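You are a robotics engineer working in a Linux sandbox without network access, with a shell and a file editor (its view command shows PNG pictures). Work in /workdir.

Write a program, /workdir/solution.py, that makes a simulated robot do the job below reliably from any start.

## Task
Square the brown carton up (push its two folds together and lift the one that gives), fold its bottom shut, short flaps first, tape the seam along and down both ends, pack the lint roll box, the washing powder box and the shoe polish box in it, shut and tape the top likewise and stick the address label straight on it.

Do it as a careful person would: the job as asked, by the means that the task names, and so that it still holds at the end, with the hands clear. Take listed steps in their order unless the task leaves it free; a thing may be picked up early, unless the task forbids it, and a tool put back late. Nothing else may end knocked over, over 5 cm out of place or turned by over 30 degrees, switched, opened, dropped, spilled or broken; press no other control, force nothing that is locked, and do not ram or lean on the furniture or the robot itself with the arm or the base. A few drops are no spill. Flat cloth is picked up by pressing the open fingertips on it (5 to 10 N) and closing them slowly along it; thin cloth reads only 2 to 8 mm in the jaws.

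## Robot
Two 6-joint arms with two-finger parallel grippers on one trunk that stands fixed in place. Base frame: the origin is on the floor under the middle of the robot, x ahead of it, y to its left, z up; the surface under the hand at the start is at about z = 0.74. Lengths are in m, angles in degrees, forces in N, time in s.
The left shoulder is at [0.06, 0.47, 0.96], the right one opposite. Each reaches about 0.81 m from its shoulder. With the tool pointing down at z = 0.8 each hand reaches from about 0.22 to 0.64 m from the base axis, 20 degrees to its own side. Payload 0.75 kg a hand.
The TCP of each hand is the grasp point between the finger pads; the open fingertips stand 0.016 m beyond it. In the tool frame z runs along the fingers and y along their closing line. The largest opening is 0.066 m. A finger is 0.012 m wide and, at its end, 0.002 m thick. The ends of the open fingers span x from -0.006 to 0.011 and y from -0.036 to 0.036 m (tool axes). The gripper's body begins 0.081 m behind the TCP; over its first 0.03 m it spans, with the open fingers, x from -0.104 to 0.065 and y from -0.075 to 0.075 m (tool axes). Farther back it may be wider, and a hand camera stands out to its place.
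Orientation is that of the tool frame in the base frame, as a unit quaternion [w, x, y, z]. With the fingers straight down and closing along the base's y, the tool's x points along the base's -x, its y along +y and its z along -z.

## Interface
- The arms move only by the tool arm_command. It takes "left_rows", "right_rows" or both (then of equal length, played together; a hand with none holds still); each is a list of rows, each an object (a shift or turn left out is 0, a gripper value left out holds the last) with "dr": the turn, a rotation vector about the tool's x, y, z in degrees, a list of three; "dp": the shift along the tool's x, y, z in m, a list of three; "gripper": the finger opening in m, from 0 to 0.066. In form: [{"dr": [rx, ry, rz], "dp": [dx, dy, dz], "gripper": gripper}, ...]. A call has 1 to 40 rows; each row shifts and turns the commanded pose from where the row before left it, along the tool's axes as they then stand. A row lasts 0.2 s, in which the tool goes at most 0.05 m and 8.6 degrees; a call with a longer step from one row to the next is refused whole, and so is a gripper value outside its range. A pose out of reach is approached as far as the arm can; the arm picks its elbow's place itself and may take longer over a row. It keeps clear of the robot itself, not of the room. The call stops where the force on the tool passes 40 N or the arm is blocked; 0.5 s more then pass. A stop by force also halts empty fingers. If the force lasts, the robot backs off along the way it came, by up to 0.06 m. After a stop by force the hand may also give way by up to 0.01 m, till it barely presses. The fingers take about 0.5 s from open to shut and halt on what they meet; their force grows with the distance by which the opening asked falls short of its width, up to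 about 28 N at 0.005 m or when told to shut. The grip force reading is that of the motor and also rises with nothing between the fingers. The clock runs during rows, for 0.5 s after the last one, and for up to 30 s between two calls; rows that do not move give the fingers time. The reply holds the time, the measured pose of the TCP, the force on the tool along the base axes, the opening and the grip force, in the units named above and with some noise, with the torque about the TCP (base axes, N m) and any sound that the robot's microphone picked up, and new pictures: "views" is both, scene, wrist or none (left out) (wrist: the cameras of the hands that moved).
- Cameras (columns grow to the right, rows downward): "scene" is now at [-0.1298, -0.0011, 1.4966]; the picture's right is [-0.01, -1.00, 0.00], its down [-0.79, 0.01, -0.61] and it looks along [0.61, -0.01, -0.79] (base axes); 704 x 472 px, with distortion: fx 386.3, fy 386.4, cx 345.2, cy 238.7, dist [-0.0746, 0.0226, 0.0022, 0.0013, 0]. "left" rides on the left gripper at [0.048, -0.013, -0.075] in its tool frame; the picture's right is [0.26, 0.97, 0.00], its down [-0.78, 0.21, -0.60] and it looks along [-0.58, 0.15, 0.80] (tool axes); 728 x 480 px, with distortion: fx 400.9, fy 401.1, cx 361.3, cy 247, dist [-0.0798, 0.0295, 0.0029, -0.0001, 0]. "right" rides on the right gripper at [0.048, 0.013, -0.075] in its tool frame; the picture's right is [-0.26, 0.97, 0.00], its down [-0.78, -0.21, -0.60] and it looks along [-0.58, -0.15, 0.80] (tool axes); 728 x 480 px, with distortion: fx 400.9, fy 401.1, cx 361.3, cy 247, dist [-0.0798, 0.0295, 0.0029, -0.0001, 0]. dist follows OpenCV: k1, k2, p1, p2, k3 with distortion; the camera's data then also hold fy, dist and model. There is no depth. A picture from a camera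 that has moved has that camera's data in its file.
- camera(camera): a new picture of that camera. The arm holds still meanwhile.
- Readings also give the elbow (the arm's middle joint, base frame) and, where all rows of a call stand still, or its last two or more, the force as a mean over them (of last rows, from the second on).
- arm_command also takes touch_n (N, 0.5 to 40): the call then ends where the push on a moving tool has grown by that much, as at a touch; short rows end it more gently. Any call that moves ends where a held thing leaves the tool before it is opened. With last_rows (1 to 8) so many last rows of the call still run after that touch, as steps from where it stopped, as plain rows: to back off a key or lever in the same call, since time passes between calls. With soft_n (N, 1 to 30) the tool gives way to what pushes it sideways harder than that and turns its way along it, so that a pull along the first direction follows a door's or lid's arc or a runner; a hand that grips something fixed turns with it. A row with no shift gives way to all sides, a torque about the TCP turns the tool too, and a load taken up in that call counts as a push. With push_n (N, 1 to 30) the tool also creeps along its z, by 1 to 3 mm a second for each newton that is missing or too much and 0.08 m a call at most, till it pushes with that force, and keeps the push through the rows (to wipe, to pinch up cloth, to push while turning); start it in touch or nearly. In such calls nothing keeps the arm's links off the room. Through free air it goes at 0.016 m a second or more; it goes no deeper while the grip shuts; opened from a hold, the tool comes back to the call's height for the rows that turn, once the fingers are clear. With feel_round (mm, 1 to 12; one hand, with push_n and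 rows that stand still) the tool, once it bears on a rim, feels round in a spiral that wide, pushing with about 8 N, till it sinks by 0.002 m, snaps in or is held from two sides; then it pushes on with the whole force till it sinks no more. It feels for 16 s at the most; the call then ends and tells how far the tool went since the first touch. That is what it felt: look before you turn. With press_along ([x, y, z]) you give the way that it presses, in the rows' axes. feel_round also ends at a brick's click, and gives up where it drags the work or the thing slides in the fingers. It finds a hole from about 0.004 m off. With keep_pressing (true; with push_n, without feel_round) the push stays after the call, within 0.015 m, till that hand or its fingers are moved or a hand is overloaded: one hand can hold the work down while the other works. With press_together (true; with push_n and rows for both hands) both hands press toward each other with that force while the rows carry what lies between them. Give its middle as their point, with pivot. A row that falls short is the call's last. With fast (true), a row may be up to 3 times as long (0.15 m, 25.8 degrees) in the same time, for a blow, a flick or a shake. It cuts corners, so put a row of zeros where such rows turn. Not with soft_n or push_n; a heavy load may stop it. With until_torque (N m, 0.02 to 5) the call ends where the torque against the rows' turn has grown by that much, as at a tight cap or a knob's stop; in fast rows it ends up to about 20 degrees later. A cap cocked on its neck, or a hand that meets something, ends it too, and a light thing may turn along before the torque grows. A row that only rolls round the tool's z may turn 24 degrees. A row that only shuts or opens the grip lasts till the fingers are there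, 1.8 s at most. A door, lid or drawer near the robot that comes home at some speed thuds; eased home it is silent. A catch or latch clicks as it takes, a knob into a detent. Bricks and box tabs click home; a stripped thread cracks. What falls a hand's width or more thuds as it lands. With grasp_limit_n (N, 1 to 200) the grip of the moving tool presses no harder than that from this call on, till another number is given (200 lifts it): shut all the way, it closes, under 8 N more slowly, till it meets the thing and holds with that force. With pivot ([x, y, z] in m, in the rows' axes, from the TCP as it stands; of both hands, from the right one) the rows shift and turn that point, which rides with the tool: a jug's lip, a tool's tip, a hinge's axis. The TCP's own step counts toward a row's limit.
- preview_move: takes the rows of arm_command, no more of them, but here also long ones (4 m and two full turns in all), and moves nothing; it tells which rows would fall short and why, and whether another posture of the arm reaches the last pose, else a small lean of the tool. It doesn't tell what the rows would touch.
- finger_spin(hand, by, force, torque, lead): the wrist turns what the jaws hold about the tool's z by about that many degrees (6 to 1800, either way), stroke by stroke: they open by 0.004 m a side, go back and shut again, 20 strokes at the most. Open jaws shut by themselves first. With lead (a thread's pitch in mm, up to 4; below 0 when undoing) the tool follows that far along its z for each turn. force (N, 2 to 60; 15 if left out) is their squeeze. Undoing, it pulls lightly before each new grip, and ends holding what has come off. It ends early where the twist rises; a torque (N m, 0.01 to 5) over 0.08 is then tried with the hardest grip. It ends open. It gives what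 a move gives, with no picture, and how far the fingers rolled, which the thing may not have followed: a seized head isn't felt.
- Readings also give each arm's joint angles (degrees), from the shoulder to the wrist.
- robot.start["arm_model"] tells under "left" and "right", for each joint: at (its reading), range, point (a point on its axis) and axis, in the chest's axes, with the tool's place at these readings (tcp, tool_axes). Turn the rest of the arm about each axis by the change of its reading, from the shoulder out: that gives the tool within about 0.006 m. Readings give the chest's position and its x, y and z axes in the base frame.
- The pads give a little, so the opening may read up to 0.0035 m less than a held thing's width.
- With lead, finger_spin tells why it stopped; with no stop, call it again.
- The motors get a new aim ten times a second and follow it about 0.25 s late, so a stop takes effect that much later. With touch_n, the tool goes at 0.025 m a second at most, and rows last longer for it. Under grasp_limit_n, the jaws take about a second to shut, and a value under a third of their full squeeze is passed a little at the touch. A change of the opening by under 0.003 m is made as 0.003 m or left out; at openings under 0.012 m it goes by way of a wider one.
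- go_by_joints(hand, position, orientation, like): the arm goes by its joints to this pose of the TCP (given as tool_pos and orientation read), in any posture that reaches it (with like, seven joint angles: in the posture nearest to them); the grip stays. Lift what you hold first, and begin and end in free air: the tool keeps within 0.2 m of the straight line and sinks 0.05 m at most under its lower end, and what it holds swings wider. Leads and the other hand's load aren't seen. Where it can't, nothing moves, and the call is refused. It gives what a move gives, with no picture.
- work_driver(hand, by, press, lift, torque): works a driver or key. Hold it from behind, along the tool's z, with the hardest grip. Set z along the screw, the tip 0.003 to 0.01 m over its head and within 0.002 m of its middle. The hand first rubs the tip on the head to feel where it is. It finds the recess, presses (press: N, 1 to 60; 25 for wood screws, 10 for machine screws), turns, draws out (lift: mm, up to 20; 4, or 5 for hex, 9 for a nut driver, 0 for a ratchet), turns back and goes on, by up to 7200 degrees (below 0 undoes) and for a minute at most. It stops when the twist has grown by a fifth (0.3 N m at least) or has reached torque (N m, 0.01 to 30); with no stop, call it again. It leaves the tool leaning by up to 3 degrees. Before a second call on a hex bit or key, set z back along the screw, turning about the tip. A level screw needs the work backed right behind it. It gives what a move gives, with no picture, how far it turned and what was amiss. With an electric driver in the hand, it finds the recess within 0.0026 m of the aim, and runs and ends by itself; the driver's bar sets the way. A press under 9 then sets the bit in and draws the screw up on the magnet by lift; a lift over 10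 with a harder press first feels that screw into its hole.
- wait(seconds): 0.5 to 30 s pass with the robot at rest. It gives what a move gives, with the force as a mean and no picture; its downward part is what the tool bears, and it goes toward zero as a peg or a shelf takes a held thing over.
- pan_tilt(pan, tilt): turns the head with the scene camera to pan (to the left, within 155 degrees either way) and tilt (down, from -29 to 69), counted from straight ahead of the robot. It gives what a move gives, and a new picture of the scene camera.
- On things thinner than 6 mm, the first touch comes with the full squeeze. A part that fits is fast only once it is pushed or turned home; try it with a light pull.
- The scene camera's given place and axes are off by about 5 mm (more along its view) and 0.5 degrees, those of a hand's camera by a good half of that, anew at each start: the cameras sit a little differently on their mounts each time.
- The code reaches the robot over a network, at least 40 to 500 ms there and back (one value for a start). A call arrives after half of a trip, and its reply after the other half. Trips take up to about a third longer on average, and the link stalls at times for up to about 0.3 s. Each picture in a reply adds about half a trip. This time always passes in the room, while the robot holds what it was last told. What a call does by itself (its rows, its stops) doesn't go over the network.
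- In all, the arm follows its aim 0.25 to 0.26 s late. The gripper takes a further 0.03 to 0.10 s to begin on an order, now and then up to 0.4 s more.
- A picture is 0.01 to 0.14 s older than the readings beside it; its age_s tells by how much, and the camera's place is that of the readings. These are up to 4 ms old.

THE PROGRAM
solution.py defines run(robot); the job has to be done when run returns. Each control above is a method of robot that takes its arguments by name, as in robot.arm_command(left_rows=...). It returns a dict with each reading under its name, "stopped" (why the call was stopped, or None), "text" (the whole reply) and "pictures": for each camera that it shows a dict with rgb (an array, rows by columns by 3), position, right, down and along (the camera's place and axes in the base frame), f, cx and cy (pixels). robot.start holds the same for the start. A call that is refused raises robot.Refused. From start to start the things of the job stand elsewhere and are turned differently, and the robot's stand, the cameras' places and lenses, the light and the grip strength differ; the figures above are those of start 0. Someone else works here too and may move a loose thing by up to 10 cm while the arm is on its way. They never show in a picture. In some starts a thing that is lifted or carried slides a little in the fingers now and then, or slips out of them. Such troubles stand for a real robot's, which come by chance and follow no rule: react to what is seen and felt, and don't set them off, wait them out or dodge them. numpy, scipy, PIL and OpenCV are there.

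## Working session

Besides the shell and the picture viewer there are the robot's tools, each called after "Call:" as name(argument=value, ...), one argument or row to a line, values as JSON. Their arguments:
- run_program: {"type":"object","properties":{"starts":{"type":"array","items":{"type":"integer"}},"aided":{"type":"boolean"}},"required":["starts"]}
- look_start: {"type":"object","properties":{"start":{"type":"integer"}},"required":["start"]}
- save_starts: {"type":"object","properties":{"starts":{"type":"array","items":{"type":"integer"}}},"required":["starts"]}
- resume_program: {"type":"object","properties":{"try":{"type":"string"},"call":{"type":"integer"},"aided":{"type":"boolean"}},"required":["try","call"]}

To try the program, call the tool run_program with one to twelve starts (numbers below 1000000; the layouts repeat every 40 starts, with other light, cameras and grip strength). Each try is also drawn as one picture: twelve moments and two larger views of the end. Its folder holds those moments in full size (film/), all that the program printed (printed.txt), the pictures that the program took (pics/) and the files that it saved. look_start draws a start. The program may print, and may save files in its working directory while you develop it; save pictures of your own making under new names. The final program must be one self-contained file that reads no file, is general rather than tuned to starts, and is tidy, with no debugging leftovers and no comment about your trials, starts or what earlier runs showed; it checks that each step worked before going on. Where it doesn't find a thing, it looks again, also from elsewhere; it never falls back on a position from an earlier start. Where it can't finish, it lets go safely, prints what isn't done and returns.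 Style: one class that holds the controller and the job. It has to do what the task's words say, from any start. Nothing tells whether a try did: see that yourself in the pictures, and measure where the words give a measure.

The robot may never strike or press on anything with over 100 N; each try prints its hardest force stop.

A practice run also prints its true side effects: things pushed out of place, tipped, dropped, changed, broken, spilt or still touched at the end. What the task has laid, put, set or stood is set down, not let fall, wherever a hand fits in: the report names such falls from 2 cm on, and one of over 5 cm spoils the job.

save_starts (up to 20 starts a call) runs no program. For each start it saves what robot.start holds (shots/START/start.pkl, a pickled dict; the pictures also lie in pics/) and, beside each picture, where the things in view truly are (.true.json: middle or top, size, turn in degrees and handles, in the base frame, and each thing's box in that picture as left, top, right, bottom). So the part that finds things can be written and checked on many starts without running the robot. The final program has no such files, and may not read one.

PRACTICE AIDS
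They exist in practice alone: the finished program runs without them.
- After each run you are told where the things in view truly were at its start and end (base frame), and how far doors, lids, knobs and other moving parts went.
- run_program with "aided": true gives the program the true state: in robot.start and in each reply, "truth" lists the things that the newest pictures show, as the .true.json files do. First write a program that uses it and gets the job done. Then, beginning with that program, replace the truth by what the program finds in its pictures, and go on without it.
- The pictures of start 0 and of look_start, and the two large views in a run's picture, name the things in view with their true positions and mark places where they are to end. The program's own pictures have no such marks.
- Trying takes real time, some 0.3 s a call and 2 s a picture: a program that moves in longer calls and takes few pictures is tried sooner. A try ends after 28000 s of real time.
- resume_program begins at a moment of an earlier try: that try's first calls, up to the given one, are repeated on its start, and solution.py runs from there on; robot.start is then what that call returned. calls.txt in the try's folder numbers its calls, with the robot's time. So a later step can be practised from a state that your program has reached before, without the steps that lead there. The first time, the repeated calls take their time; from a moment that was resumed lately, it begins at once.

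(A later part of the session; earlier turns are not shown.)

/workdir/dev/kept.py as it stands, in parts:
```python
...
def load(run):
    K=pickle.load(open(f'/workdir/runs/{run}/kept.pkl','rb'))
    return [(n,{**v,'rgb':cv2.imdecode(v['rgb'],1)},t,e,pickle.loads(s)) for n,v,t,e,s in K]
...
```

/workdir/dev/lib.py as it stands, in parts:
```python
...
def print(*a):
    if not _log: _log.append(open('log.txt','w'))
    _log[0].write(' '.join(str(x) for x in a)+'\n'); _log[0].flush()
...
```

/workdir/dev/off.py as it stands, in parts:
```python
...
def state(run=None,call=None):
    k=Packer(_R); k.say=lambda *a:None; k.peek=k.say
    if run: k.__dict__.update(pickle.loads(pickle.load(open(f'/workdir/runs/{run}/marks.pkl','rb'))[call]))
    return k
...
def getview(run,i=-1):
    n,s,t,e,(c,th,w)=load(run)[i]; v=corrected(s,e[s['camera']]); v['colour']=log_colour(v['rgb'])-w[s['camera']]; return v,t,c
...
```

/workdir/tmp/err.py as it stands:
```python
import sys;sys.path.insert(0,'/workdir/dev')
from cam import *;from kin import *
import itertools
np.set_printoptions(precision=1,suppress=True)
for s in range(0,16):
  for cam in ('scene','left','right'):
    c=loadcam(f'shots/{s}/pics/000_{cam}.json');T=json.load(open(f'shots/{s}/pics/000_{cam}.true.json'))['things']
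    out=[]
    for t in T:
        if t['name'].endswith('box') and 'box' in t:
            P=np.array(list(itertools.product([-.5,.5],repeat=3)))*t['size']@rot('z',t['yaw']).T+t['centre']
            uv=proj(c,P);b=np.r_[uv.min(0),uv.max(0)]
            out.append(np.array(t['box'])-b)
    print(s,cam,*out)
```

```bash
cd /workdir && cat src/c_things.py && cat dev/off.py dev/dry.py dev/har.py
```

```text
# The things: sizes in m. The gun's axes are x toward its nose, y to the side that trails, z toward its hub.
GOODS = {"lint roll box": ("green", vec(0.105, 0.047, 0.047)), "washing powder box": ("blue", vec(0.085, 0.052, 0.04)),
         "shoe polish box": ("red", vec(0.08, 0.045, 0.036))}
LONG, SHORT, WALL, FLAP, FLOOR = 0.1135, 0.0785, 0.051, 0.075, 0.007
NEAR, FAR, RIGHT, LEFT = range(4)
SQUEEZE, LEANS, PACKING_LEANS = 6, (10, 25, -10, 33, 40, -25, 48, 55, -40), (10, 20)
# A fingertip holds on card only end on, or else slanting across its closing line: the tool's pitch and spin for that.
DRAGGING = (85, 0), (85, 90), (85, -90), (80, 0), (48, 90), (48, -90), (53, 90), (53, -90), (40, 90), (40, -90)
# Places along the open carton, and the tilts with which a hand gets there past the short flaps.
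TILTS = (-0.085, -0.02, 0.02, 0.085), (-27, 0, 0, 27)
FLAT, FOLD_SHIFT = vec(0.372, 0.25), 0.073
LABEL, LABEL_HEIGHT = vec(0.114, 0.076), 0.075
ROLL, ROLLER, HANDLE = vec(0.0325, 0.01, 0.001), vec(0.141, -0.051, 0.001), vec(-0.091, -0.017, 0.002)
GRIP, ROLLER_RADIUS, ON_TOP, TAIL = vec(-0.066, -0.018, -0.003), 0.0125, 0.0115, -0.052
NOSE, SLIP = 0.15, (-0.012, -0.004)
LIES = {0: (0, 0.029), 180: (0, 0.029), 90: (7, 0.046), -90: (21, 0.051)}
SEAM = ((-0.16, 0.035, 15), (-0.16, TAIL, 18), (-0.126, 0.015, 18), (0, ON_TOP, 4), (0.11, ON_TOP, -45), (0.145, -0.006, -50), (0.145, -0.018, -63))
GUN_SPHERES = np.r_[[(*(ROLL + 0.03 * heading(a)), 0.027) for a in range(0, 360, 45)],
                    rod(ROLLER - 0.018 * Z, ROLLER + 0.018 * Z, 0.014, 3), rod((-0.15, -0.017, 0), (0.11, -0.03, 0), 0.016, 8)]
SHAPES = {"gun": (((0.13, 0.024, 0.044), HANDLE), ((0.106, 0.06, 0.06), ROLL), ((0.06, 0.106, 0.06), ROLL),
                  ((0.085, 0.085, 0.06), ROLL), ((0.08, 0.06, 0.056), (0.115, -0.035))),
          "label": (((0.145, 0.12, 0.076), (0.0145, 0)),), "flat": (((*FLAT, 0.011), NONE),),
          **{name: ((size, NONE),) for name, (_, size) in GOODS.items()}}

# Where both arms reach the carton best: x, y and the heading of its seam, for standing it up, shutting and packing it.
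STANDING, PACKING = vec(0.34, -0.08, 95), vec(0.335, 0.0, 90)
SHUTTING = np.linspace((0.39, -0.14, 136), (0.385, -0.08, 141.5), 7)


def blocks(name, place):
    return [on_table(place, size, offset) for size, offset in SHAPES[name]]


def box_model(size):
    def model(p):
        faces = cuboid(vec(p[0], p[1], TABLE + size[2] / 2), turn(Z, p[2]), size / 2)
        return faces, rims(faces)
    return model


def flat_model(p):
    """The flat carton from above: p is its middle and the heading toward its left fold."""
    along, across, centre = heading(p[2]), heading(p[2] - 90), vec(p[0], p[1], TABLE + 0.011)
    faces = [quad(centre + along * s + across * t, along * length, across * width)
             for s, length in ((0.111, 0.075), (-0.075, 0.111)) for t, width in ((-0.088, 0.037), (0, 0.051), (0.088, 0.037))]
    return faces, rims(faces)


def tube_model(p):
    """The opened carton on its side: p is the middle of its lower wall, its heading and the angle at its left fold."""
    along, across = heading(p[2]), heading(p[2] - 90)
    long, short = along * 0.112, (Z * sin(p[3]) - along * cos(p[3])) * 0.0765
    centre = vec(p[0], p[1], TABLE + 0.003) + short
    faces = [quad(centre + s * out + across * t, side, across * width) for out, side in ((short, long), (long, short))
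             for s in (-1, 1) for t, width in ((-0.088, 0.037), (0, 0.051), (0.088, 0.037))]
    return faces, rims(faces)


def hanging_label(tip, yaw):
    """The label in the fingertips: p is its slip along and across, its turn and its droop."""
    def model(p):
        along, across = heading(yaw + p[2]), heading(yaw + p[2] + 90)
        start, faces = tip + turn(Z, yaw) @ vec(p[0], p[1], 0) - 0.017 * (along - 0.2 * Z), []
        for share in (0.15, 0.75, 1, 1.05):
            half = (along * cos(12 + share * p[3]) - Z * sin(12 + share * p[3])) * LABEL[0] / 8
            faces.append(quad(start + half, half, across * LABEL[1] / 2))
            start = start + 2 * half
        edges = rims(faces)
        middles = edges.mean(1)
        return faces, edges[(np.linalg.norm(middles[:, None] - middles, axis=2) < 1e-6).sum(1) == 1]
    return model


def label_model(p, height=LABEL_HEIGHT):
    """The label lying flat: p is its middle and the heading from its free end to its other."""
    face = quad(vec(p[0], p[1], TABLE + height), heading(p[2]) * LABEL[0] / 2, heading(p[2] + 90) * LABEL[1] / 2)
    return [face], rims([face])


def gun_shape(origin, axes):
    top, bottom = disc(ROLL + 0.0235 * Z, np.eye(3), 0.053), disc(ROLL - 0.0235 * Z, np.eye(3), 0.053)
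    handle = cuboid(HANDLE, np.eye(3), (0.063, 0.0105, 0.013))
    tape = [np.array([a - 0.0235 * Z, b - 0.0235 * Z, b + 0.0235 * Z, a + 0.0235 * Z])
            for a, b in ((vec(0.076, 0.04, 0.001), vec(0.124, -0.059, 0.001)),
                         (vec(0.124, -0.059, 0.001), ROLLER + vec(0.008, -0.012, 0)))]
    faces = [top, bottom] + handle + tape + [np.array([top[i - 1], top[i], bottom[i], bottom[i - 1]]) for i in range(16)]
    edges = np.r_[rims([top, bottom, disc(ROLL + 0.0235 * Z, np.eye(3), 0.037)] + handle),
                  [face[pair] for face in tape for pair in ([0, 1], [2, 3])]]
    return [origin + face @ axes.T for face in faces], origin + edges @ axes.T


def lying_gun(p, lie):
    """The origin and axes of the gun on the table; its lie is its roll from hub up."""
    pitch, height = LIES[lie]
    return vec(p[0], p[1], TABLE + height), turn(Z, p[2]) @ turn(Y, -pitch) @ turn(X, lie)


def gun_model(lie):
    return lambda p: gun_shape(*lying_gun(p, lie))


def gun_in_hand(p):
    """The gun's origin and axes in the tool's: p is its swing, lean and twist in the jaws and its slip along x and z."""
    axes = (turn(Z, p[1]) @ turn(X, p[2]) @ turn(Y, p[0] - 90) @ DOWN @ turn(Z, 180)).T
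    return -axes @ (GRIP + vec(p[3], 0, p[4])), axes


def carton_faces(centre, along, across, up, upper, lower):
    """The walls and flaps. Flap angles go by side: ahead along, back along, ahead across, back across."""
    faces = []
    for k, (out, edge, hinge) in enumerate(((along * LONG, across * SHORT, WALL - 0.003),
                                            (-along * LONG, across * SHORT, WALL - 0.003),
                                            (across * SHORT, along * LONG, WALL), (-across * SHORT, along * LONG, WALL))):
        inward = unit(np.cross(up, edge))
        inward *= -np.sign(inward @ out)
        faces.append(quad(centre + out, edge, up * hinge))
        for way, angle in ((up, upper[k]), (-up, lower[k])):
            flap = (way * cos(angle) + inward * sin(angle)) * (FLAP + 0.003 * sin(angle)**2) / 2
            faces.append(quad(centre + out + way * hinge + flap, edge * (0.96 if k < 2 else 0.995), flap))
    return faces


def carton_model(height, lower):
    """The standing carton: p is its middle, heading, skew and the angles of its upper flaps."""
    def model(p):
        faces = carton_faces(vec(p[0], p[1], height), heading(p[2]), heading(p[2] + 90 + p[3]), Z, p[4:], [lower] * 4)
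        return faces, rims(faces)
    return model


MODELS = {"gun": (gun_model(0), "gun", 0.2), "label": (label_model, "white", 0.3), "flat": (flat_model, "card", 0.12),
          **{name: (box_model(size), colour, 0.24) for name, (colour, size) in GOODS.items()}}
from kept import *
job.log=print
class _R: start=pickle.load(open('/workdir/shots/0/start.pkl','rb'))
def state(run=None,call=None):
    k=Packer(_R); k.say=lambda *a:None; k.peek=k.say
    if run: k.__dict__.update(pickle.loads(pickle.load(open(f'/workdir/runs/{run}/marks.pkl','rb'))[call]))
    return k
def why(h,W):
    for q in inverse(h,W[0]):
        o=[]
        for w in W:
            q=nearest(h,w,q,.008)
            if q is None: o.append('far'); break
            o.append(' '.join(f'{x:.0f}' for x in q)+('!' if margin(q)<2 else ''))
        print(' | '.join(o))
def best(k,h,W,**o):
    P=k.trace(h,W)
    if not P: return None
    p=max(P,key=lambda p:k.ease(h,p)); return round(float(k.ease(h,p)),2),round(float(k.room(h,p,**o).min()*1000))
def getview(run,i=-1):
    n,s,t,e,(c,th,w)=load(run)[i]; v=corrected(s,e[s['camera']]); v['colour']=log_colour(v['rgb'])-w[s['camera']]; return v,t,c
def facegap(k,h,w,opening,flaps=None,skip=10):
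    c=k.carton.copy()
    if flaps is not None: c[4:]=flaps
    S=placed(np.r_[hand_spheres(opening),k.held[h]][skip:],w); g=[]
    for f in carton_model(k.height,k.lower)(c)[0]:
        u,v=f[1]-f[0],f[2]-f[1]; g.append(gap_to(S,(f.mean(0),np.c_[unit(u),unit(v),unit(np.cross(u,v))],vec(np.linalg.norm(u)/2,np.linalg.norm(v)/2,.001))))
    return round(min(g)*1000)
def brief(s,h): return f"{h[0]} {s.point(h)} e{((s.aim[h][0]-s.pose(h)[0])*1000).round().astype(int)} F{np.round(s.reading[h+'_force']).astype(int)} M{np.round(s.reading[h+'_moment'],1)} w{s.width(h):.3f} q{s.joints(h).round().astype(int)} dq{(s.aim_joints[h]-s.joints(h)).round(1)}"
"""dry run of the whole job on ideal arms: dry.py seed layouts"""
from lay2 import *
import time,traceback,inspect
from multiprocessing import Pool
job.log=lambda *a:None
class R:
    start=pickle.load(open('/workdir/shots/0/start.pkl','rb'))
    class Refused(Exception): pass
job.fit=lambda v,m,g,*a,**k:(np.array(g,float),g[-1])
class Dry(Packer):
    def __init__(s,L,seed):
        s.o=[]; s.q={h:REST.copy() for h in HANDS}; s.rng=np.random.default_rng(seed); s.hits={}; s.leads=0
        super().__init__(R); s.aim_joints=s.q
        for a,p in L.items(): s.note(a,p)
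        s.gun_home=s.things['gun']
    def nop(s,*a,**k): return True
    peek=peek_gun=mark=say=gun_truth=check=skip=stage=look=survey=settle=calibrate=measure_gun=locate=nop
    def joints(s,h): return s.q[h]
    def call(s,*a,**k): return {'stopped':None,'text':''}
    def play(s,poses,grip,**k): s.opening.update(grip); s.heard.append('rip'); return True
    def width(s,h):
        f=inspect.currentframe().f_back
        return GOODS[f.f_locals['name']][1][1] if 'name' in f.f_locals else .022
    def command(s,h,q,load):
        f=inspect.currentframe().f_back.f_back; names=[]
        while f: names.append(f.f_code.co_name); f=f.f_back
        if 'travel' not in names:
            w=next(n for n in names if n not in ('move','go','shift','together','set_grip','let_go','pinch','roll','press','lift_off','<listcomp>'))
            if w not in ('slide','take_box','carry_box','take_gun','raise_gun','lay_gun','restore_gun','take_label','put_gun_back'):
                b=s.spheres(h,q); G={k.split()[0]:9 for k in s.obstacles}
                for k,x in s.obstacles.items(): G[k.split()[0]]=min(G[k.split()[0]],gap_to(b[:-2],x))
                G['arm']=gap_between(b,s.spheres(OTHER[h],s.q[OTHER[h]]))+.008+('together' in names)
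                for k,g in G.items():
                    if g<0 and k not in('carton','flat'): s.hits[w,h[0],k]=min(s.hits.get((w,h[0],k),0),round(g*1000))
        return super().command(h,q,load)
    def refine(s,name,*c): s.note(name,s.things[name]+s.rng.normal(size=3)*(.002,.002,1)); return True
    def tube_stayed(s): s.things['tube']=s.things['tube']+s.rng.normal(size=4)*(.001,.001,.3,1); return True
    def find_tube(s):
        s.rest(*HANDS); t=s.things['tube']; f=s.things['flat']
        if inspect.currentframe().f_back.f_code.co_name=='square_up': t=vec(*(f-.006*heading(f[2])),79)
        s.things['tube']=t+s.rng.normal(size=4)*(.004,.006,1.5,3); s.enclose_tube(); return s.things['tube'][3]
    def find_fallen_gun(s): return s.gun_home+vec(-.005,0,0)+s.rng.normal(size=3)*(.003,.003,1.5),0
    def carton_stayed(s,*a): s.carton[:3]+=s.rng.normal(size=3)*(.002,.002,.5); return True
    def find_carton(s):
        s.rest(*HANDS); s.carton[:3]+=s.rng.normal(size=3)*(.005,.005,1); s.enclose()
        g=clearance(s.blocks_of('gun','label'),[on_table(s.carton,(2*LONG,2*SHORT,.1))])
        if g<-.003: s.o.append(f'OVERLAP{g*1000:.0f}')
    def fit_carton(s,*a,**k): return s.carton.copy(),s.carton[6]
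    def tape_share(s,*a): return 1
    def roller_lead(s):
        f=inspect.currentframe().f_back; L=f.f_locals
        if f.f_code.co_name=='tape_near_end': return vec(0,0,-.01 if 'sink' in L else -.007)
        return s.rim()[1]*.02*('z' in L)
    def packed_at(s,name): s.find_carton(); return s.filled-GOODS[name][1][1]/2-.003 if inspect.currentframe().f_back.f_code.co_name=='close_ranks' else min(.04,s.filled-.018-GOODS[name][1][1]/2)
    def label_slip(s,*a): s.held['left']=np.zeros((0,4)); return s.rng.normal(size=3)*(.003,.003,2)
    def label_on_carton(s): return s.label_place()
    def carry_box(s,b,*a): s.o.append('c'+b[0]); super().carry_box(b,*a)
    def slide(s,b,*a): s.o.append('s'+b[0]); super().slide(b,*a)
    def pack_box(s,b,h,g): s.o.append('P'+b[0]+h[0]); super().pack_box(b,h,g)
    def trace_back(s): s.o.append('FAIL '+str(sys.exc_info()[1])+' '+'<'.join(f.name for f in traceback.extract_tb(sys.exc_info()[2])[:0:-1])); s.withdraw=s.nop
def one(n):
    t=time.time(); d=Dry(layout(n),n+1000*int(sys.argv[1])); job.print=d.nop
    try: d.work()
    except Exception: d.o.append(traceback.format_exc()[-400:])
    r=f"{n}: {' '.join(d.o)} "+' '.join(f"[{'.'.join(k)}{g}]" for k,g in d.hits.items() if g<-1); print(r,flush=True)
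if __name__=='__main__': Pool(2).map(one,[int(a) for a in sys.argv[2:]] or range(40),1)
import sys,pickle,re,glob,traceback,os,time
sys.path.insert(0,'/workdir/dev')
import job
from job import *
np.set_printoptions(precision=3,suppress=True,linewidth=220)
_f=[]
def log(*a):
    if not _f: _f.append(open('log.txt','w'))
    _f[0].write(' '.join(str(x) for x in a)+'\n'); _f[0].flush()
job.log=log; job.print=log
class Dev(Packer):
    verbose=0; n=0; done=0; until=10; spy=1
    def __init__(s,robot,resume=None):
        s.truth={}; s.lags=[]; s.marks={}; s.kept=[]
        super().__init__(robot)
        if resume:
            s.marks=pickle.load(open(f'/workdir/runs/{resume[0]}/marks.pkl','rb')); st=pickle.loads(s.marks[resume[1]]); s.__dict__.update(st); s.marks={k:v for k,v in s.marks.items() if k<=resume[1]}
            if s.gun_home is None: s.gun_home=s.things['gun']
            if 'left_tool_pos' in robot.start: assert np.abs(np.subtract(robot.start['right_tool_pos'],s.reading['right_tool_pos'])).max()<.003,'resume mismatch'
    def mark(s,name=''):
        st={k:v for k,v in s.__dict__.items() if k not in ('robot','marks','verbose','lags','kept','until','spy','once')}; st['reading']={k:v for k,v in s.reading.items() if k!='pictures'}
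        s.marks[s.n]=pickle.dumps(st); pickle.dump(s.marks,open('marks.pkl','wb')); log(f'== mark {s.n} {name} t={s.reading["time"]:.0f}')
    def call(s,control,**a):
        try: r=super().call(control,**a)
        except s.robot.Refused as e: log('REFUSED',control,e); raise
        except GunDropped: s.n+=1; log('GUN DROPPED',s.heard); s.mark('DROPPED'); raise
        s.n+=1
        if r.get('pictures'):
            for t in r.get('truth') or []:
                s.truth[t['name'].replace('brown carton ','')]=t
                if t['name'].endswith('wall') and 'now' in t and 'left wall' in s.truth: s.truth['left wall']={**s.truth['left wall'],'now':180-t['now'] if 'back' in t['name'] else t['now']}
        x=[l for l in r['text'].split('\n') if l and not re.match(r'(time|left_|right_|chest|head pan|(left|right) joints allow|stops so|picture)',l)]
        x=[l[:150] for l in x if control in ('arm_command','wait') or r['stopped']]
        if control=='arm_command':
            for h in HANDS:
                if h+'_rows' in a: s.lags.append((h,s.aim_joints[h],s.aim_joints[h]-s.joints(h),s.drag[h],s.trim[h],s.aim[h][2]))
        if x or (s.verbose and control=='arm_command'): log(f'#{s.n}',*[s.brief(h) for h in HANDS if h+'_rows' in a],*x)
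        return r
    def brief(s,h):
        return f"{h[0]} {s.point(h)} e{((s.aim[h][0]-s.pose(h)[0])*1000).round().astype(int)} F{np.round(s.reading[h+'_force']).astype(int)} w{s.width(h):.3f} q{s.joints(h).round().astype(int)}"
    def shoot(s,camera,head=None):
        v=super().shoot(camera,head); s.kept.append((s.n,{**v,'rgb':cv2.imencode('.jpg',v['rgb'],[cv2.IMWRITE_JPEG_QUALITY,97,cv2.IMWRITE_JPEG_SAMPLING_FACTOR,cv2.IMWRITE_JPEG_SAMPLING_FACTOR_444])[1]},dict(s.truth),dict(s.error),pickle.dumps((s.carton,s.things,s.wood)))); return v
    def say(s,*names):
        o=[]
        for n,t in s.truth.items():
            if 'now' in t and (n=='left wall' or 'flap' in n and abs(t['now'])>1.5): o.append(''.join(w[0] if i!=1 or w=='wall' else w[0].upper() for i,w in enumerate(n.replace('back','Kback').split()[:2]))+f"={t['now']:.0f}")
            elif n in ('brown carton',)+names: o.append(f"{n.split()[-1]}:{t.get('centre',t.get('top'))} y{t['yaw']:.0f} t{t.get('tilt')}")
        log(f'#{s.n} T',' '.join(sorted(o)))
    def check(s):
        o=[]
        for n,p in s.things.items():
            t=s.truth.get({'gun':'red tape gun','label':'address label','flat':'inside'}.get(n,n))
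            if not t or not s.blocks_of(n): continue
            c=vec(*t['top'][:2],0)+turn(Z,t['yaw'])@vec(.075,.045,0) if n=='flat' else t['centre']
            o.append(f"{n[:4]} {(p[0]-c[0])*1000:.0f},{(p[1]-c[1])*1000:.0f},{wrap(p[2]-t['yaw']-90*(n not in('flat','gun')),180):.0f}")
        log('err',*o)
    def gun_truth(s):
        g=s.truth['red tape gun']; p,R,_=s.pose('right'); v=R.T@(np.array(g['centre'])-g['handles'][0]); o=R.T@(np.array(g['centre'])-p)
        sw=np.degrees(np.arctan2(v[0],v[2])); ln=np.degrees(np.arcsin(v[1]/np.linalg.norm(v)))+10.25
        A=gun_in_hand((sw,ln,0,0,0))[1]; rol=p+R@(o+A@ROLLER); c=s.truth['brown carton']; a=heading(c['yaw']+180); a=a*np.sign(a@heading(s.carton[2])); r=np.cross(Z,a)
        m=np.array(c['centre']); m=m-r*.076*np.sign((m-s.rim()[0])@r); m[2]=s.rim()[0][2]
        log(f'#{s.n} T gun sw {sw:.1f} play {ln:.1f} grip',(-A.T@o-GRIP).round(3),'roller s,t,z',vec((rol-m)@a,(rol-m)@r,(rol-m)[2]),f'lean {np.degrees(np.arcsin((R@A)[:,0]@a)):.0f}','C',m[:2],c['yaw'],c.get('tilt'),f"w{s.width('right')} N{s.reading['right_finger_force']:.0f} F{np.dot(s.reading['right_force'],a):.1f},{s.reading['right_force'][2]:.1f}",'e',((s.aim['right'][0]-p)*1000).round().astype(int))
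    def peek_gun(s):
        if s.spy: s.shoot('scene'); s.gun_truth()
    once=0
    def taped(s): return super().taped() or s.once
    def skip(s,l): del l[s.until:]; del l[:s.done]
    def stage(s): s.done+=1; s.mark(f'STAGE{s.done}')
    def trace_back(s): log(' < '.join(f.name for f in traceback.extract_tb(sys.exc_info()[2])[::-1])); s.peek(*GOODS,'address label','red tape gun'); s.mark('FAILED')
    def peek(s,*names,head=None):
        if s.spy: s.shoot('scene',head); s.say(*names)
def find_mark(st):
    F=[]
    for lg in sorted(glob.glob('/workdir/runs/*/log.txt'),reverse=True):
        for n,t in re.findall(r'== mark (\d+) \S* t=(\d+)',open(lg).read()):
            if abs(int(t)-st['time'])<15:
                r=pickle.loads(pickle.load(open(lg[:-7]+'marks.pkl','rb'))[int(n)])['reading']
                F.append((max(np.abs(np.subtract(st[h+'_tool_pos'],r[h+'_tool_pos'])).max() for h in HANDS)+abs(r['time']-st['time'])*2e-4+len(F)*1e-7,lg,int(n)))
    e,lg,n=min(F); log('resumed',lg,n,round(e,4)); return lg.split('/')[3],n
def go(robot,f,resume=None):
    if resume is None and robot.start['time']>5: resume=find_mark(robot.start)
    d=Dev(robot,resume)
    try: f(d)
    except BaseException: log(''.join(traceback.format_exc().splitlines(True)[-7:]))
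    pickle.dump(d.kept,open('kept.pkl','wb')); pickle.dump(d.lags,open('lags.pkl','wb'))
```

```bash
cd /workdir && sed -n '/STAGE5/,$p' runs/170_start55/log.txt | cut -c1-220 | head -40; ls runs/170_start55 runs/170_start55/pics | tail -22
```

```text
== mark 354 STAGE5 t=734
refine lint roll box [ 0.604 -0.041 21.434] [  0.031  -0.022 -21.209] 0.24703939664549648
Stopped: the boxes can't be cleared away. Not done: turn it over, pack the boxes, fold the top, tape the top, stick the label on
clear < fetch_boxes < turn_over < work
== mark 373 FAILED t=775
387_scene.json
387_scene.png
388_scene.json
388_scene.png
389_scene.json
389_scene.png
393_right.json
393_right.png
399_scene.json
399_scene.png
403_scene.json
403_scene.png
404_scene.json
404_scene.png
405_scene.json
405_scene.png
406_scene.json
406_scene.png
409_left.json
409_left.png
412_left.json
412_left.png
```

```bash
cd /workdir/dev && cat kept.py lay2.py; cat > f1.py <<'E'
from off import *
k=state('170_start55',373)
print(k.things,k.carton)
K=load('170_start55')
print([(n,s['camera']) for n,s,*_ in K[-8:]])
V=[getview('170_start55',i)[0] for i in (-4,-3,-2,-1)]
im=[cv2.resize(v['rgb'],(640,430)) for v in V]
cv2.imwrite('/workdir/tmp/m.png',np.vstack([np.hstack(im[:2]),np.hstack(im[2:])])[...,::-1])
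for i in (-5,-4,-3,-2,-1): print(K[i][0],K[i][2]['lint roll box']['centre'],K[i][2]['lint roll box']['yaw'])
E
python f1.py
```

```text
import sys,pickle; sys.path.insert(0,'/workdir/dev')
from job import *
import job
np.set_printoptions(precision=3,suppress=True,linewidth=200)
def load(run):
    K=pickle.load(open(f'/workdir/runs/{run}/kept.pkl','rb'))
    return [(n,{**v,'rgb':cv2.imdecode(v['rgb'],1)},t,e,pickle.loads(s)) for n,v,t,e,s in K]
def topview(v,z,c=(.45,0),ext=(.3,.55),res=.001):
    P=np.stack(np.meshgrid(c[0]-np.arange(-ext[0],ext[0],res),c[1]-np.arange(-ext[1],ext[1],res),[z],indexing='ij'),-1)[:,:,0]
    u=project(v,P).astype(np.float32); return cv2.remap(v['rgb'],u[...,0],u[...,1],cv2.INTER_CUBIC)
import json
from err import pnp
def startview(n,true=True):
    s=pickle.load(open(f'/workdir/shots/{n}/start.pkl','rb')); p=s['pictures']['scene']; T=json.load(open(f'/workdir/shots/{n}/pics/000_scene.true.json'))['things']
    v={**p,'camera':'scene','place':np.array(p['position']),'axes':frame(np.array(p['along']),x=np.array(p['right']))}
    if true:
        r=pnp({k:x for k,x in p.items() if k!='rgb'},[t for t in T if t['name'].endswith(('box','label','block'))],704,472)
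        if r: v['axes']=from_vector(r[0][:3])@v['axes']; v['place']=v['place']+r[0][3:]/1000
    class R: start=s
    k=Packer(R); v['arms']=[k.spheres(h,k.joints(h)) for h in HANDS]
    return v,{t['name']:t for t in T}
def draw(v,edges,col=(0,255,255),crop=True,zoom=2,faces=(),pad=25):
    u=project(v,edges); H,W=v['rgb'].shape[:2]
    x0,y0=np.maximum(u.min((0,1))-pad,0).astype(int); x1,y1=np.minimum(u.max((0,1))+pad,(W,H)).astype(int)
    im=cv2.resize(v['rgb'][y0:y1,x0:x1],None,fx=zoom,fy=zoom,interpolation=cv2.INTER_CUBIC)
    P=np.concatenate([np.linspace(a,b,int(np.linalg.norm(a-b)/.005)+1) for a,b in edges]); P=P[in_sight(v,P,faces)]
    for p in (project(v,P)-(x0,y0)+.5)*zoom-.5: cv2.circle(im,tuple(np.round(p).astype(int).tolist()),1 if zoom>2.5 else 0,col,-1)
    return im
def sheet(ims,cols,f='/workdir/tmp/m.png',h=None):
    if h: ims=[cv2.resize(i,None,fx=min(h/i.shape[0],1.5*h/i.shape[1]),fy=min(h/i.shape[0],1.5*h/i.shape[1]),interpolation=cv2.INTER_AREA) for i in ims]
    H=max(i.shape[0] for i in ims); W=max(i.shape[1] for i in ims); o=np.zeros((H*-(-len(ims)//cols),W*cols,3),np.uint8)
    for k,i in enumerate(ims): o[k//cols*H:k//cols*H+i.shape[0],k%cols*W:k%cols*W+i.shape[1]]=i
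    cv2.imwrite(f,o[...,::-1])
from kept import *
def layout(n):
    T={t['name']:t for t in json.load(open(f'/workdir/shots/{n}/pics/000_scene.true.json'))['things']}
    t=T['brown carton inside']; c=vec(*t['top'][:2],0)+turn(Z,t['yaw'])@vec(.075,.045,0); L={'flat':vec(c[0],c[1],wrap(t['yaw']+180))}
    if 'red tape gun' in T: t=T['red tape gun']; L['gun']=vec(*t['centre'][:2],t['yaw'])
    else: L['gun']=vec(.42,-.5,10)
    for b in list(GOODS)+['address label']: t=T[b]; L[b.replace('address ','')]=vec(*t['centre'][:2],wrap(t['yaw']+90,180))
    return L
S=300
def px(p): return np.round(np.stack([(0.42-p[...,1])*S,(0.75-p[...,0])*S],-1)).astype(np.int32)
def rect(im,p,size,col,off=0,th=-1):
    q=quad(vec(p[0],p[1],0)+heading(p[2])*off,heading(p[2])*size[0]/2,heading(p[2]+90)*size[1]/2)
    cv2.fillPoly(im,[px(q)],col) if th<0 else cv2.polylines(im,[px(q)],True,col,th)
def plot(L,n):
    im=np.full((int(.6*S),int(1.02*S),3),235,np.uint8); im[-1]=0; im[:,-1]=0
    cv2.line(im,tuple(px(vec(.222,.5))),tuple(px(vec(.222,-.7))),(150,150,150))
    rect(im,L['flat'],FLAT,(200,160,110)); rect(im,L['label'],(.12,.118),(60,60,80),.026); rect(im,L['label'],LABEL,(255,255,255))
    for f in gun_model(L['gun'])[0]: cv2.fillPoly(im,[px(f)],(230,120,0))
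    for b,col in zip(GOODS,((0,170,0),(0,80,255),(220,0,0))): rect(im,L[b],GOODS[b][1],col)
    cv2.putText(im,str(n),(3,15),0,.5,(0,0,0)); return im
if __name__=='__main__':
    ims=[]
    for n in range(40):
        L=layout(n); im=plot(L,n); rect(im,(.36,-.08,150),(.227,.157),(0,0,0),th=1); ims.append(im)
    sheet(ims,6)
    A=np.array([[*layout(n)['gun'],*layout(n)['label']] for n in range(40)]); print(A.min(0),A.max(0),np.median(A,0))
{'gun': array([ 0.381 , -0.5112,  3.8928]), 'label': array([ 0.4964,  0.1126, -0.7622]), 'flat': array([ 0.3378, -0.1793, 91.2602]), 'lint roll box': array([ 0.5263, -0.0883, 42.6023]), 'washing powder box': array([ 0.6041, -0.1376, 20.9916]), 'shoe polish box': array([ 0.5759, -0.2808, 48.0464]), 'tube': array([ 0.3387, -0.1835, 93.3721, 78.919 ])} [  0.3835  -0.1461 135.1753  -2.3921  90.      90.      90.      90.    ]
[(354, 'right'), (360, 'scene'), (364, 'scene'), (365, 'scene'), (366, 'scene'), (367, 'scene'), (370, 'left'), (373, 'left')]
365 [0.528, -0.082, 0.763] -46.0
366 [0.528, -0.082, 0.763] -46.0
367 [0.528, -0.082, 0.763] -46.0
370 [0.528, -0.082, 0.763] -46.0
373 [0.528, -0.082, 0.763] -46.0
```

View /workdir/tmp/m.png

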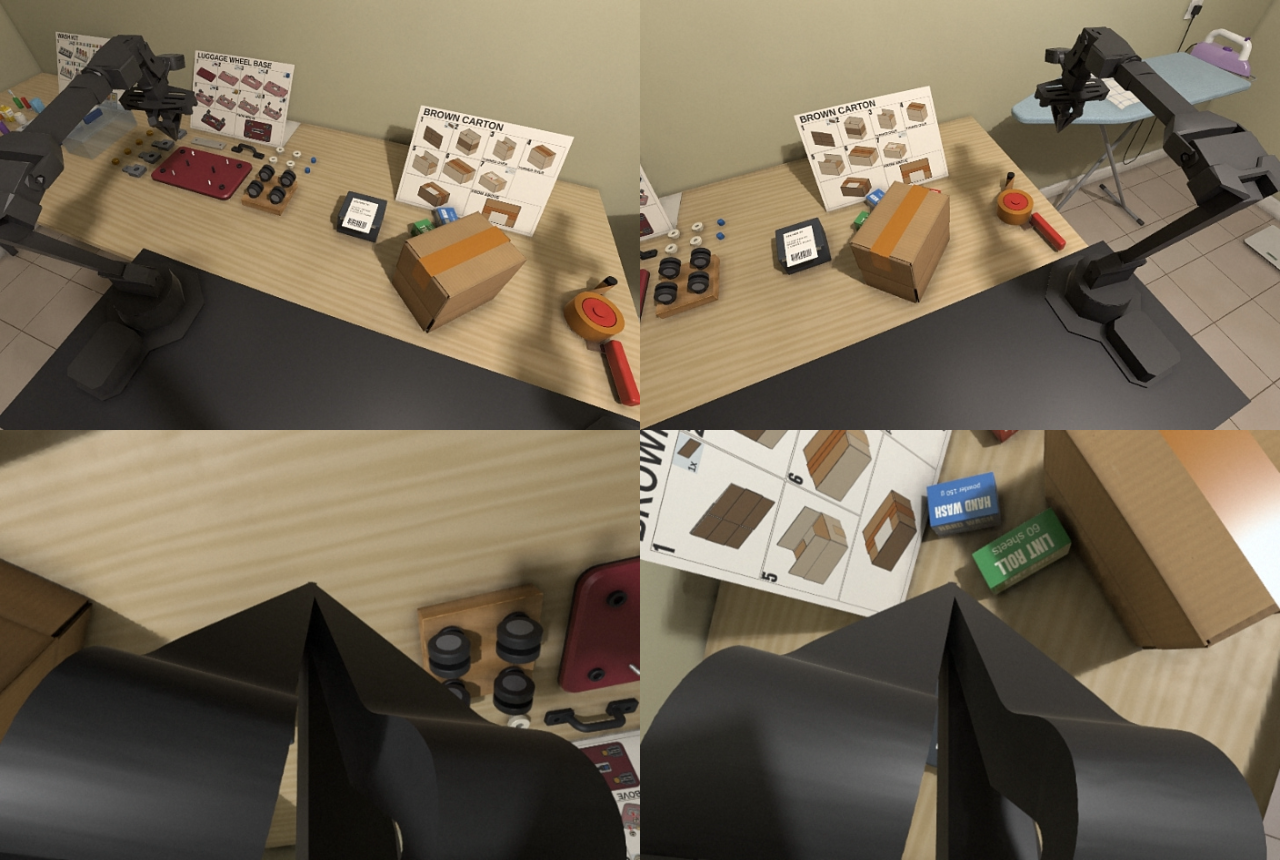

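```bash
cd /workdir && python - <<'E'
import re,glob,numpy as np
R={}
for f in sorted(glob.glob('runs/1[5-7]*/log.txt')):
    for l in open(f):
        m=re.match(r'refine (.*?) \[(.*?)\] \[(.*?)\] (\S+)',l)
        if m:
            d=np.array(m[3].split(),float); R.setdefault(m[1],[]).append((float(m[4]),np.hypot(*d[:2]),abs(d[2]),f.split('/')[1]))
for k,v in R.items():
    v.sort(); print(k,len(v),'median %.2f'%np.median([x[0] for x in v]))
    print('  low',[f'{a:.2f}/{b*1000:.0f}/{c:.0f}' for a,b,c,_ in v[:9]])
    print('  far',[f'{a:.2f}/{b*1000:.0f}/{c:.0f}' for a,b,c,_ in sorted(v,key=lambda x:-x[1])[:9]])
E
cat src/h_flaps.py
```

```text
gun 34 median 0.43
  low ['0.28/1/3', '0.29/9/0', '0.30/14/1', '0.30/1/0', '0.32/7/1', '0.37/5/1', '0.37/2/6', '0.38/4/0', '0.38/3/0']
  far ['0.30/14/1', '0.45/13/3', '0.29/9/0', '0.32/7/1', '0.37/5/1', '0.41/4/0', '0.43/4/0', '0.44/4/0', '0.38/4/0']
shoe polish box 76 median 0.55
  low ['0.01/11/6', '0.02/4/4', '0.03/17/0', '0.03/13/7', '0.03/11/10', '0.04/10/6', '0.05/5/9', '0.05/5/10', '0.12/8/17']
  far ['0.22/26/10', '0.03/17/0', '0.03/13/7', '0.03/11/10', '0.01/11/6', '0.04/10/6', '0.57/9/2', '0.34/9/1', '0.63/9/22']
flat 113 median 0.22
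  low ['0.06/33/7', '0.06/2/9', '0.16/8/1', '0.18/1/0', '0.18/1/1', '0.18/4/0', '0.18/3/0', '0.18/5/0', '0.18/0/0']
  far ['0.06/33/7', '0.25/9/0', '0.16/8/1', '0.24/7/0', '0.24/6/2', '0.25/6/2', '0.23/6/2', '0.23/5/3', '0.23/5/2']
washing powder box 76 median 0.52
  low ['0.06/45/3', '0.06/8/3', '0.07/14/1', '0.07/22/8', '0.08/24/11', '0.09/17/1', '0.10/17/2', '0.15/1/4', '0.19/1/2']
  far ['0.06/45/3', '0.08/24/11', '0.07/22/8', '0.10/17/2', '0.09/17/1', '0.58/14/20', '0.07/14/1', '0.51/13/0', '0.35/12/0']
lint roll box 82 median 0.55
  low ['0.07/21/8', '0.07/22/7', '0.10/9/0', '0.10/9/0', '0.20/38/7', '0.21/0/1', '0.21/4/1', '0.23/10/0', '0.23/10/1']
  far ['0.20/38/7', '0.25/38/21', '0.73/25/0', '0.34/25/2', '0.32/24/2', '0.07/22/7', '0.07/21/8', '0.26/18/0', '0.71/12/21']
label 12 median 0.64
  low ['0.44/5/1', '0.55/5/0', '0.63/3/0', '0.63/3/2', '0.63/4/2', '0.64/4/1', '0.65/1/0', '0.65/3/2', '0.67/1/0']
  far ['0.44/5/1', '0.55/5/0', '0.63/4/2', '0.64/4/1', '0.65/3/2', '0.63/3/0', '0.63/3/2', '0.68/2/1', '0.65/1/0']

    # The standing carton. Its sides are the near and far end and the right and left long side.

    def stand(self, place, lower):
        """Notes where the carton stands with its upper flaps open; lower is the angle of the flaps beneath."""
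        self.carton, self.lower = np.r_[place[:3], np.zeros(5)], lower
        self.height = TABLE + WALL + (0.001 if lower else FLAP)
        self.enclose()

    def enclose(self):
        self.obstacles["carton"] = bounds(carton_model(self.height, self.lower)(self.carton)[0], self.carton[2])

    def fit_carton(self, view, search=False):
        spread = 0.02, 0.02, 10, 2 if self.lower else 12, 8, 8, 8, 8
        place, quality = fit_card(view, carton_model(self.height, self.lower), [self.carton], spread, search)
        return np.r_[place[:4], self.carton[4:]], quality

    def carton_stayed(self, within=0.012):
        """Measures the carton past the arms; false if it is no longer where it was."""
        place, quality = self.fit_carton(self.look())
        log("stayed", place, quality); self.say()
        stayed = quality > 0.15 and np.all(np.abs(place - self.carton)[:3] < vec(1, 1, 500) * within)
        if stayed:
            self.carton = place
        return stayed

    def find_carton(self):
        """Measures the carton with the arms out of the way, and searches for it if need be."""
        self.rest(*HANDS)
        for view in self.views():
            place, quality = self.fit_carton(view, search=True)
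            log("carton", place, quality); self.say()
            if quality > 0.18:
                self.carton = place
                return self.enclose()
        raise Failed("the carton is lost from sight")

    def get_ready(self, plan, *openings):
        """Takes hands to the start of the paths that plan gives, and again if the carton has been moved meanwhile."""
        for _ in range(3):
            for (hand, path), opening in zip(plan().items(), itertools.cycle(openings)):
                self.approach(hand, path, opening)
            if self.carton_stayed():
                return plan()
            self.find_carton()
        raise Failed("the carton doesn't stay in its place")

    def rim(self):
        """The middle of the carton's upper face and the ways from there to its near end and to its right side."""
        return vec(*self.carton[:2], self.height + WALL + 0.001), heading(self.carton[2]), heading(self.carton[2] + 90 + self.carton[3])

    def together(self, *stages, **options):
        return self.move({hand: [stage[hand] for stage in stages] for hand in HANDS}, **options)

    def at_short_flaps(self, place, lift=0.0):
        """Waypoints that pinch both upright short flaps; the place is the carton's x, y, heading and skew."""
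        centre, along = vec(*place[:2], self.height + WALL + 0.05 + lift), heading(place[2])
        normal, right = heading(place[2] + place[3]), heading(place[2] + place[3] + 90)
        return {"left": at(centre + along * (LONG - 0.002) + normal * 0.012, frame(-normal * sin(18) - Z * cos(18), x=right), NONE),
                "right": at(centre - along * (LONG - 0.002), frame(-right * sin(12) - Z * cos(12), x=right), NONE)}

    def pinch(self, hand, path, force=200):
        self.go(hand, *path)
        self.settle(hand)
        self.set_grip(hand, 0, force)
        log("pinch", self.width(hand))

    def carry_carton(self, goal):
        """Carries the open carton to a goal by its short flaps and sets it square; the right hand keeps its hold."""
        def plan():
            return self.each_hand([self.at_short_flaps(*stage) for stage in ((self.carton, 0.06), (self.carton,), (place,), (place, 0.06))])

        place = vec(*goal, 0 if self.lower else 2)
        for _ in range(3):
            for hand, path in reversed(self.get_ready(plan, 0.05).items()):
                self.pinch(hand, path[:2])
            stages = self.at_short_flaps(self.carton, 0.006), self.at_short_flaps(place, 0.006), self.at_short_flaps(place)
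            if min(map(self.width, HANDS)) > 0.001 and self.together(*stages, step=0.008, angle=3, hold=1):
                self.carton[:4] = place; self.peek()
                self.let_go("left", 0.05)
                return self.enclose()
            span = self.point("left") - self.point("right")
            self.carton[:3] = *(self.point("right") + span / 2)[:2], azimuth(span)
            self.enclose()
            for hand in HANDS:
                self.let_go(hand, 0.05)
            self.find_carton()
        raise Failed("the carton slips from the fingers")

    def on_flap(self, side, angle, radius, offset=0.0, clear=0.0):
        """A point over a flap's outside, at a radius from its hinge; the offset goes to the left side or the near end."""
        middle, along, right = self.rim()
        out = (along, -along, right, -right)[side]
        hinge = middle + (out * (LONG - 0.002) - right * offset - 0.004 * Z if side < 2 else out * (SHORT - 0.002) + along * offset - 0.001 * Z)
        return hinge + radius * (Z * cos(angle) - out * sin(angle)) + clear * (out * cos(angle) + Z * sin(angle))

    def folding(self, flap):
        """Waypoints that fold a flap in. The finger's side bears down on its edge, so the carton doesn't slide."""
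        way, offset, end = ((180, 0.01, 62), (-40, 0.04, 85), (-80, -0.01, 88), (130, 0.03, 80))[flap]
        way, start = heading(self.carton[2] + way), np.clip(self.carton[4 + flap], -25, 45)
        path = [at(self.on_flap(flap, angle, FLAP, offset), sloping(way, np.interp(angle, (-25, 0, 20, 60, 88), (-22, 0, 3, 18, 36))),
                   vec(0.014, 0, -0.004), -(3, 4.5)[flap > 1] / sin(max(angle, 35)) * Z) for angle in np.linspace(start, end, 7)]
        return [shifted(path[0], 0.04 * Z), shifted(path[0], 0.012 * Z), shifted(path[0], NONE), *path]

    def fold(self, hand, flap):
        """Creases a flap, which then springs half way back."""
        self.approach(hand, self.folding(flap), 0)
        self.carton_stayed(0.03)
        path = self.folding(flap)
        self.go(hand, *path[:2])
        self.settle(hand)
        self.go(hand, *path[2:6], step=0.006); self.peek()
        self.go(hand, *path[6:], step=0.006, hold=1); self.peek()
        self.go(hand, *(shifted(path[-k], lift * Z) for k, lift in ((2, -0.005), (3, 0), (4, 0.005), (4, 0.03))), step=0.01); self.peek()
        self.carton[4 + flap] = 27 if flap == NEAR else 42

    def lift_off(self, hand, height=0.07):
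        back = -unit(self.aim[hand][1][:, 2] * (1, 1, 0))
        self.go(hand, shifted(self.aim[hand], 0.02 * Z + 0.003 * back), shifted(self.aim[hand], height * Z + 0.03 * back), step=0.012)

    def pressing(self, flap, axes, tip, radius, offset, end, force):
        """Waypoints on which a fingertip presses a creased flap down to an angle."""
        path = [at(self.on_flap(flap, angle, radius, offset, 0.002), axes, tip, -force * np.interp(angle, (50, 90), (0, 1)) * Z)
                for angle in np.linspace(self.carton[4 + flap], end, 6)]
        return [shifted(path[0], 0.055 * Z), *path]

    def press(self, hand, path):
        """Presses flaps down along a path, and makes sure that they went."""
        if not self.go(hand, *path, step=0.008, hold=1) or self.pose(hand)[0][2] > path[-1][0][2] + 0.018:
            raise Failed("a flap doesn't go down")
        log("press", (self.pose(hand)[0] - path[-1][0]) * 1000)

    def hold_down(self, hand, flap):
        """Keeps the near or the right flap shut with the fingertips."""
        self.carton_stayed(0.03)
        way, pitch, *press = (180, 35, 0.042, 0.03, 100, 6) if flap == NEAR else (-65, 58, 0.05, -0.035, 90, 11)
        path = self.pressing(flap, sloping(heading(self.carton[2] + way), pitch), vec(0.011, 0, 0.016), *press)
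        self.go(hand, path[0])
        self.settle(hand)
        self.press(hand, path[1:]); self.peek()
        self.carton[4 + flap] = press[2]

    def crease_far_flap(self):
        """Pinches the far flap against its wall, so that it stays in."""
        def plan():
            middle, along, right = self.rim()
            axes = frame(-right * sin(12) - Z * cos(12), x=right)
            inner = vec(0.0025, np.sign(axes[:, 1] @ along) * 0.034, 0.015)
            return self.pressing(FAR, axes, inner, 0.05, 0.005, 135, 4) + [at(self.on_flap(FAR, 180, 0.042, 0.005), axes)]

        self.approach("right", plan(), OPEN)
        self.carton_stayed(0.03)
        path = plan()
        self.go("right", path[0])
        self.settle("right")
        self.press("right", path[1:]); self.peek()
        self.set_grip("right", 0, 10); self.peek()
        self.set_grip("right", OPEN)
        self.go("right", *(shifted(waypoint, NONE) for waypoint in path[-2::-1]), step=0.012); self.peek()
        self.carton[4 + FAR] = 98

    def straddling(self):
        """Waypoints that press the left flap shut too, with a fingertip of the left hand on each long flap."""
        middle, along, right = self.rim()
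        holds = [at(middle + 0.065 * along, sloping(heading(self.carton[2] + way), pitch), vec(0.011, 0, 0.016), -17 * Z)
                 for way, pitch in ((185, 58), (195, 58), (195, 35))]
        return self.easiest("left", [[shifted(hold, z * Z - t * right) for z, t in ((0.09, 0.014), (0.04, 0.014), (0.02, 0.004), (0, 0))]
                                     + [hold] for hold in holds])

    def fold_flaps(self):
        """Folds the upper flaps in, the short ones first; the left hand ends holding them shut."""
        self.fold("left", NEAR)
        self.hold_down("left", NEAR)
        self.let_go("right", away=0.055 * Z)
        self.fold("right", FAR)
        self.crease_far_flap(); self.mark("far")
        self.fold("right", RIGHT)
        self.hold_down("right", RIGHT)
        self.lift_off("left", 0.11); self.mark("right")
        self.fold("left", LEFT)
        self.hold_shut()
        self.lift_off("right")

    def hold_shut(self):
        self.approach("left", self.straddling(), OPEN)
        self.carton_stayed(0.03)
        path = self.straddling()
        self.go("left", path[0])
        self.settle("left")
        self.press("left", path[1:]); self.peek()
        self.set_grip("left", 0.045); self.peek()
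        self.carton[4:] = 90
        self.enclose()
```

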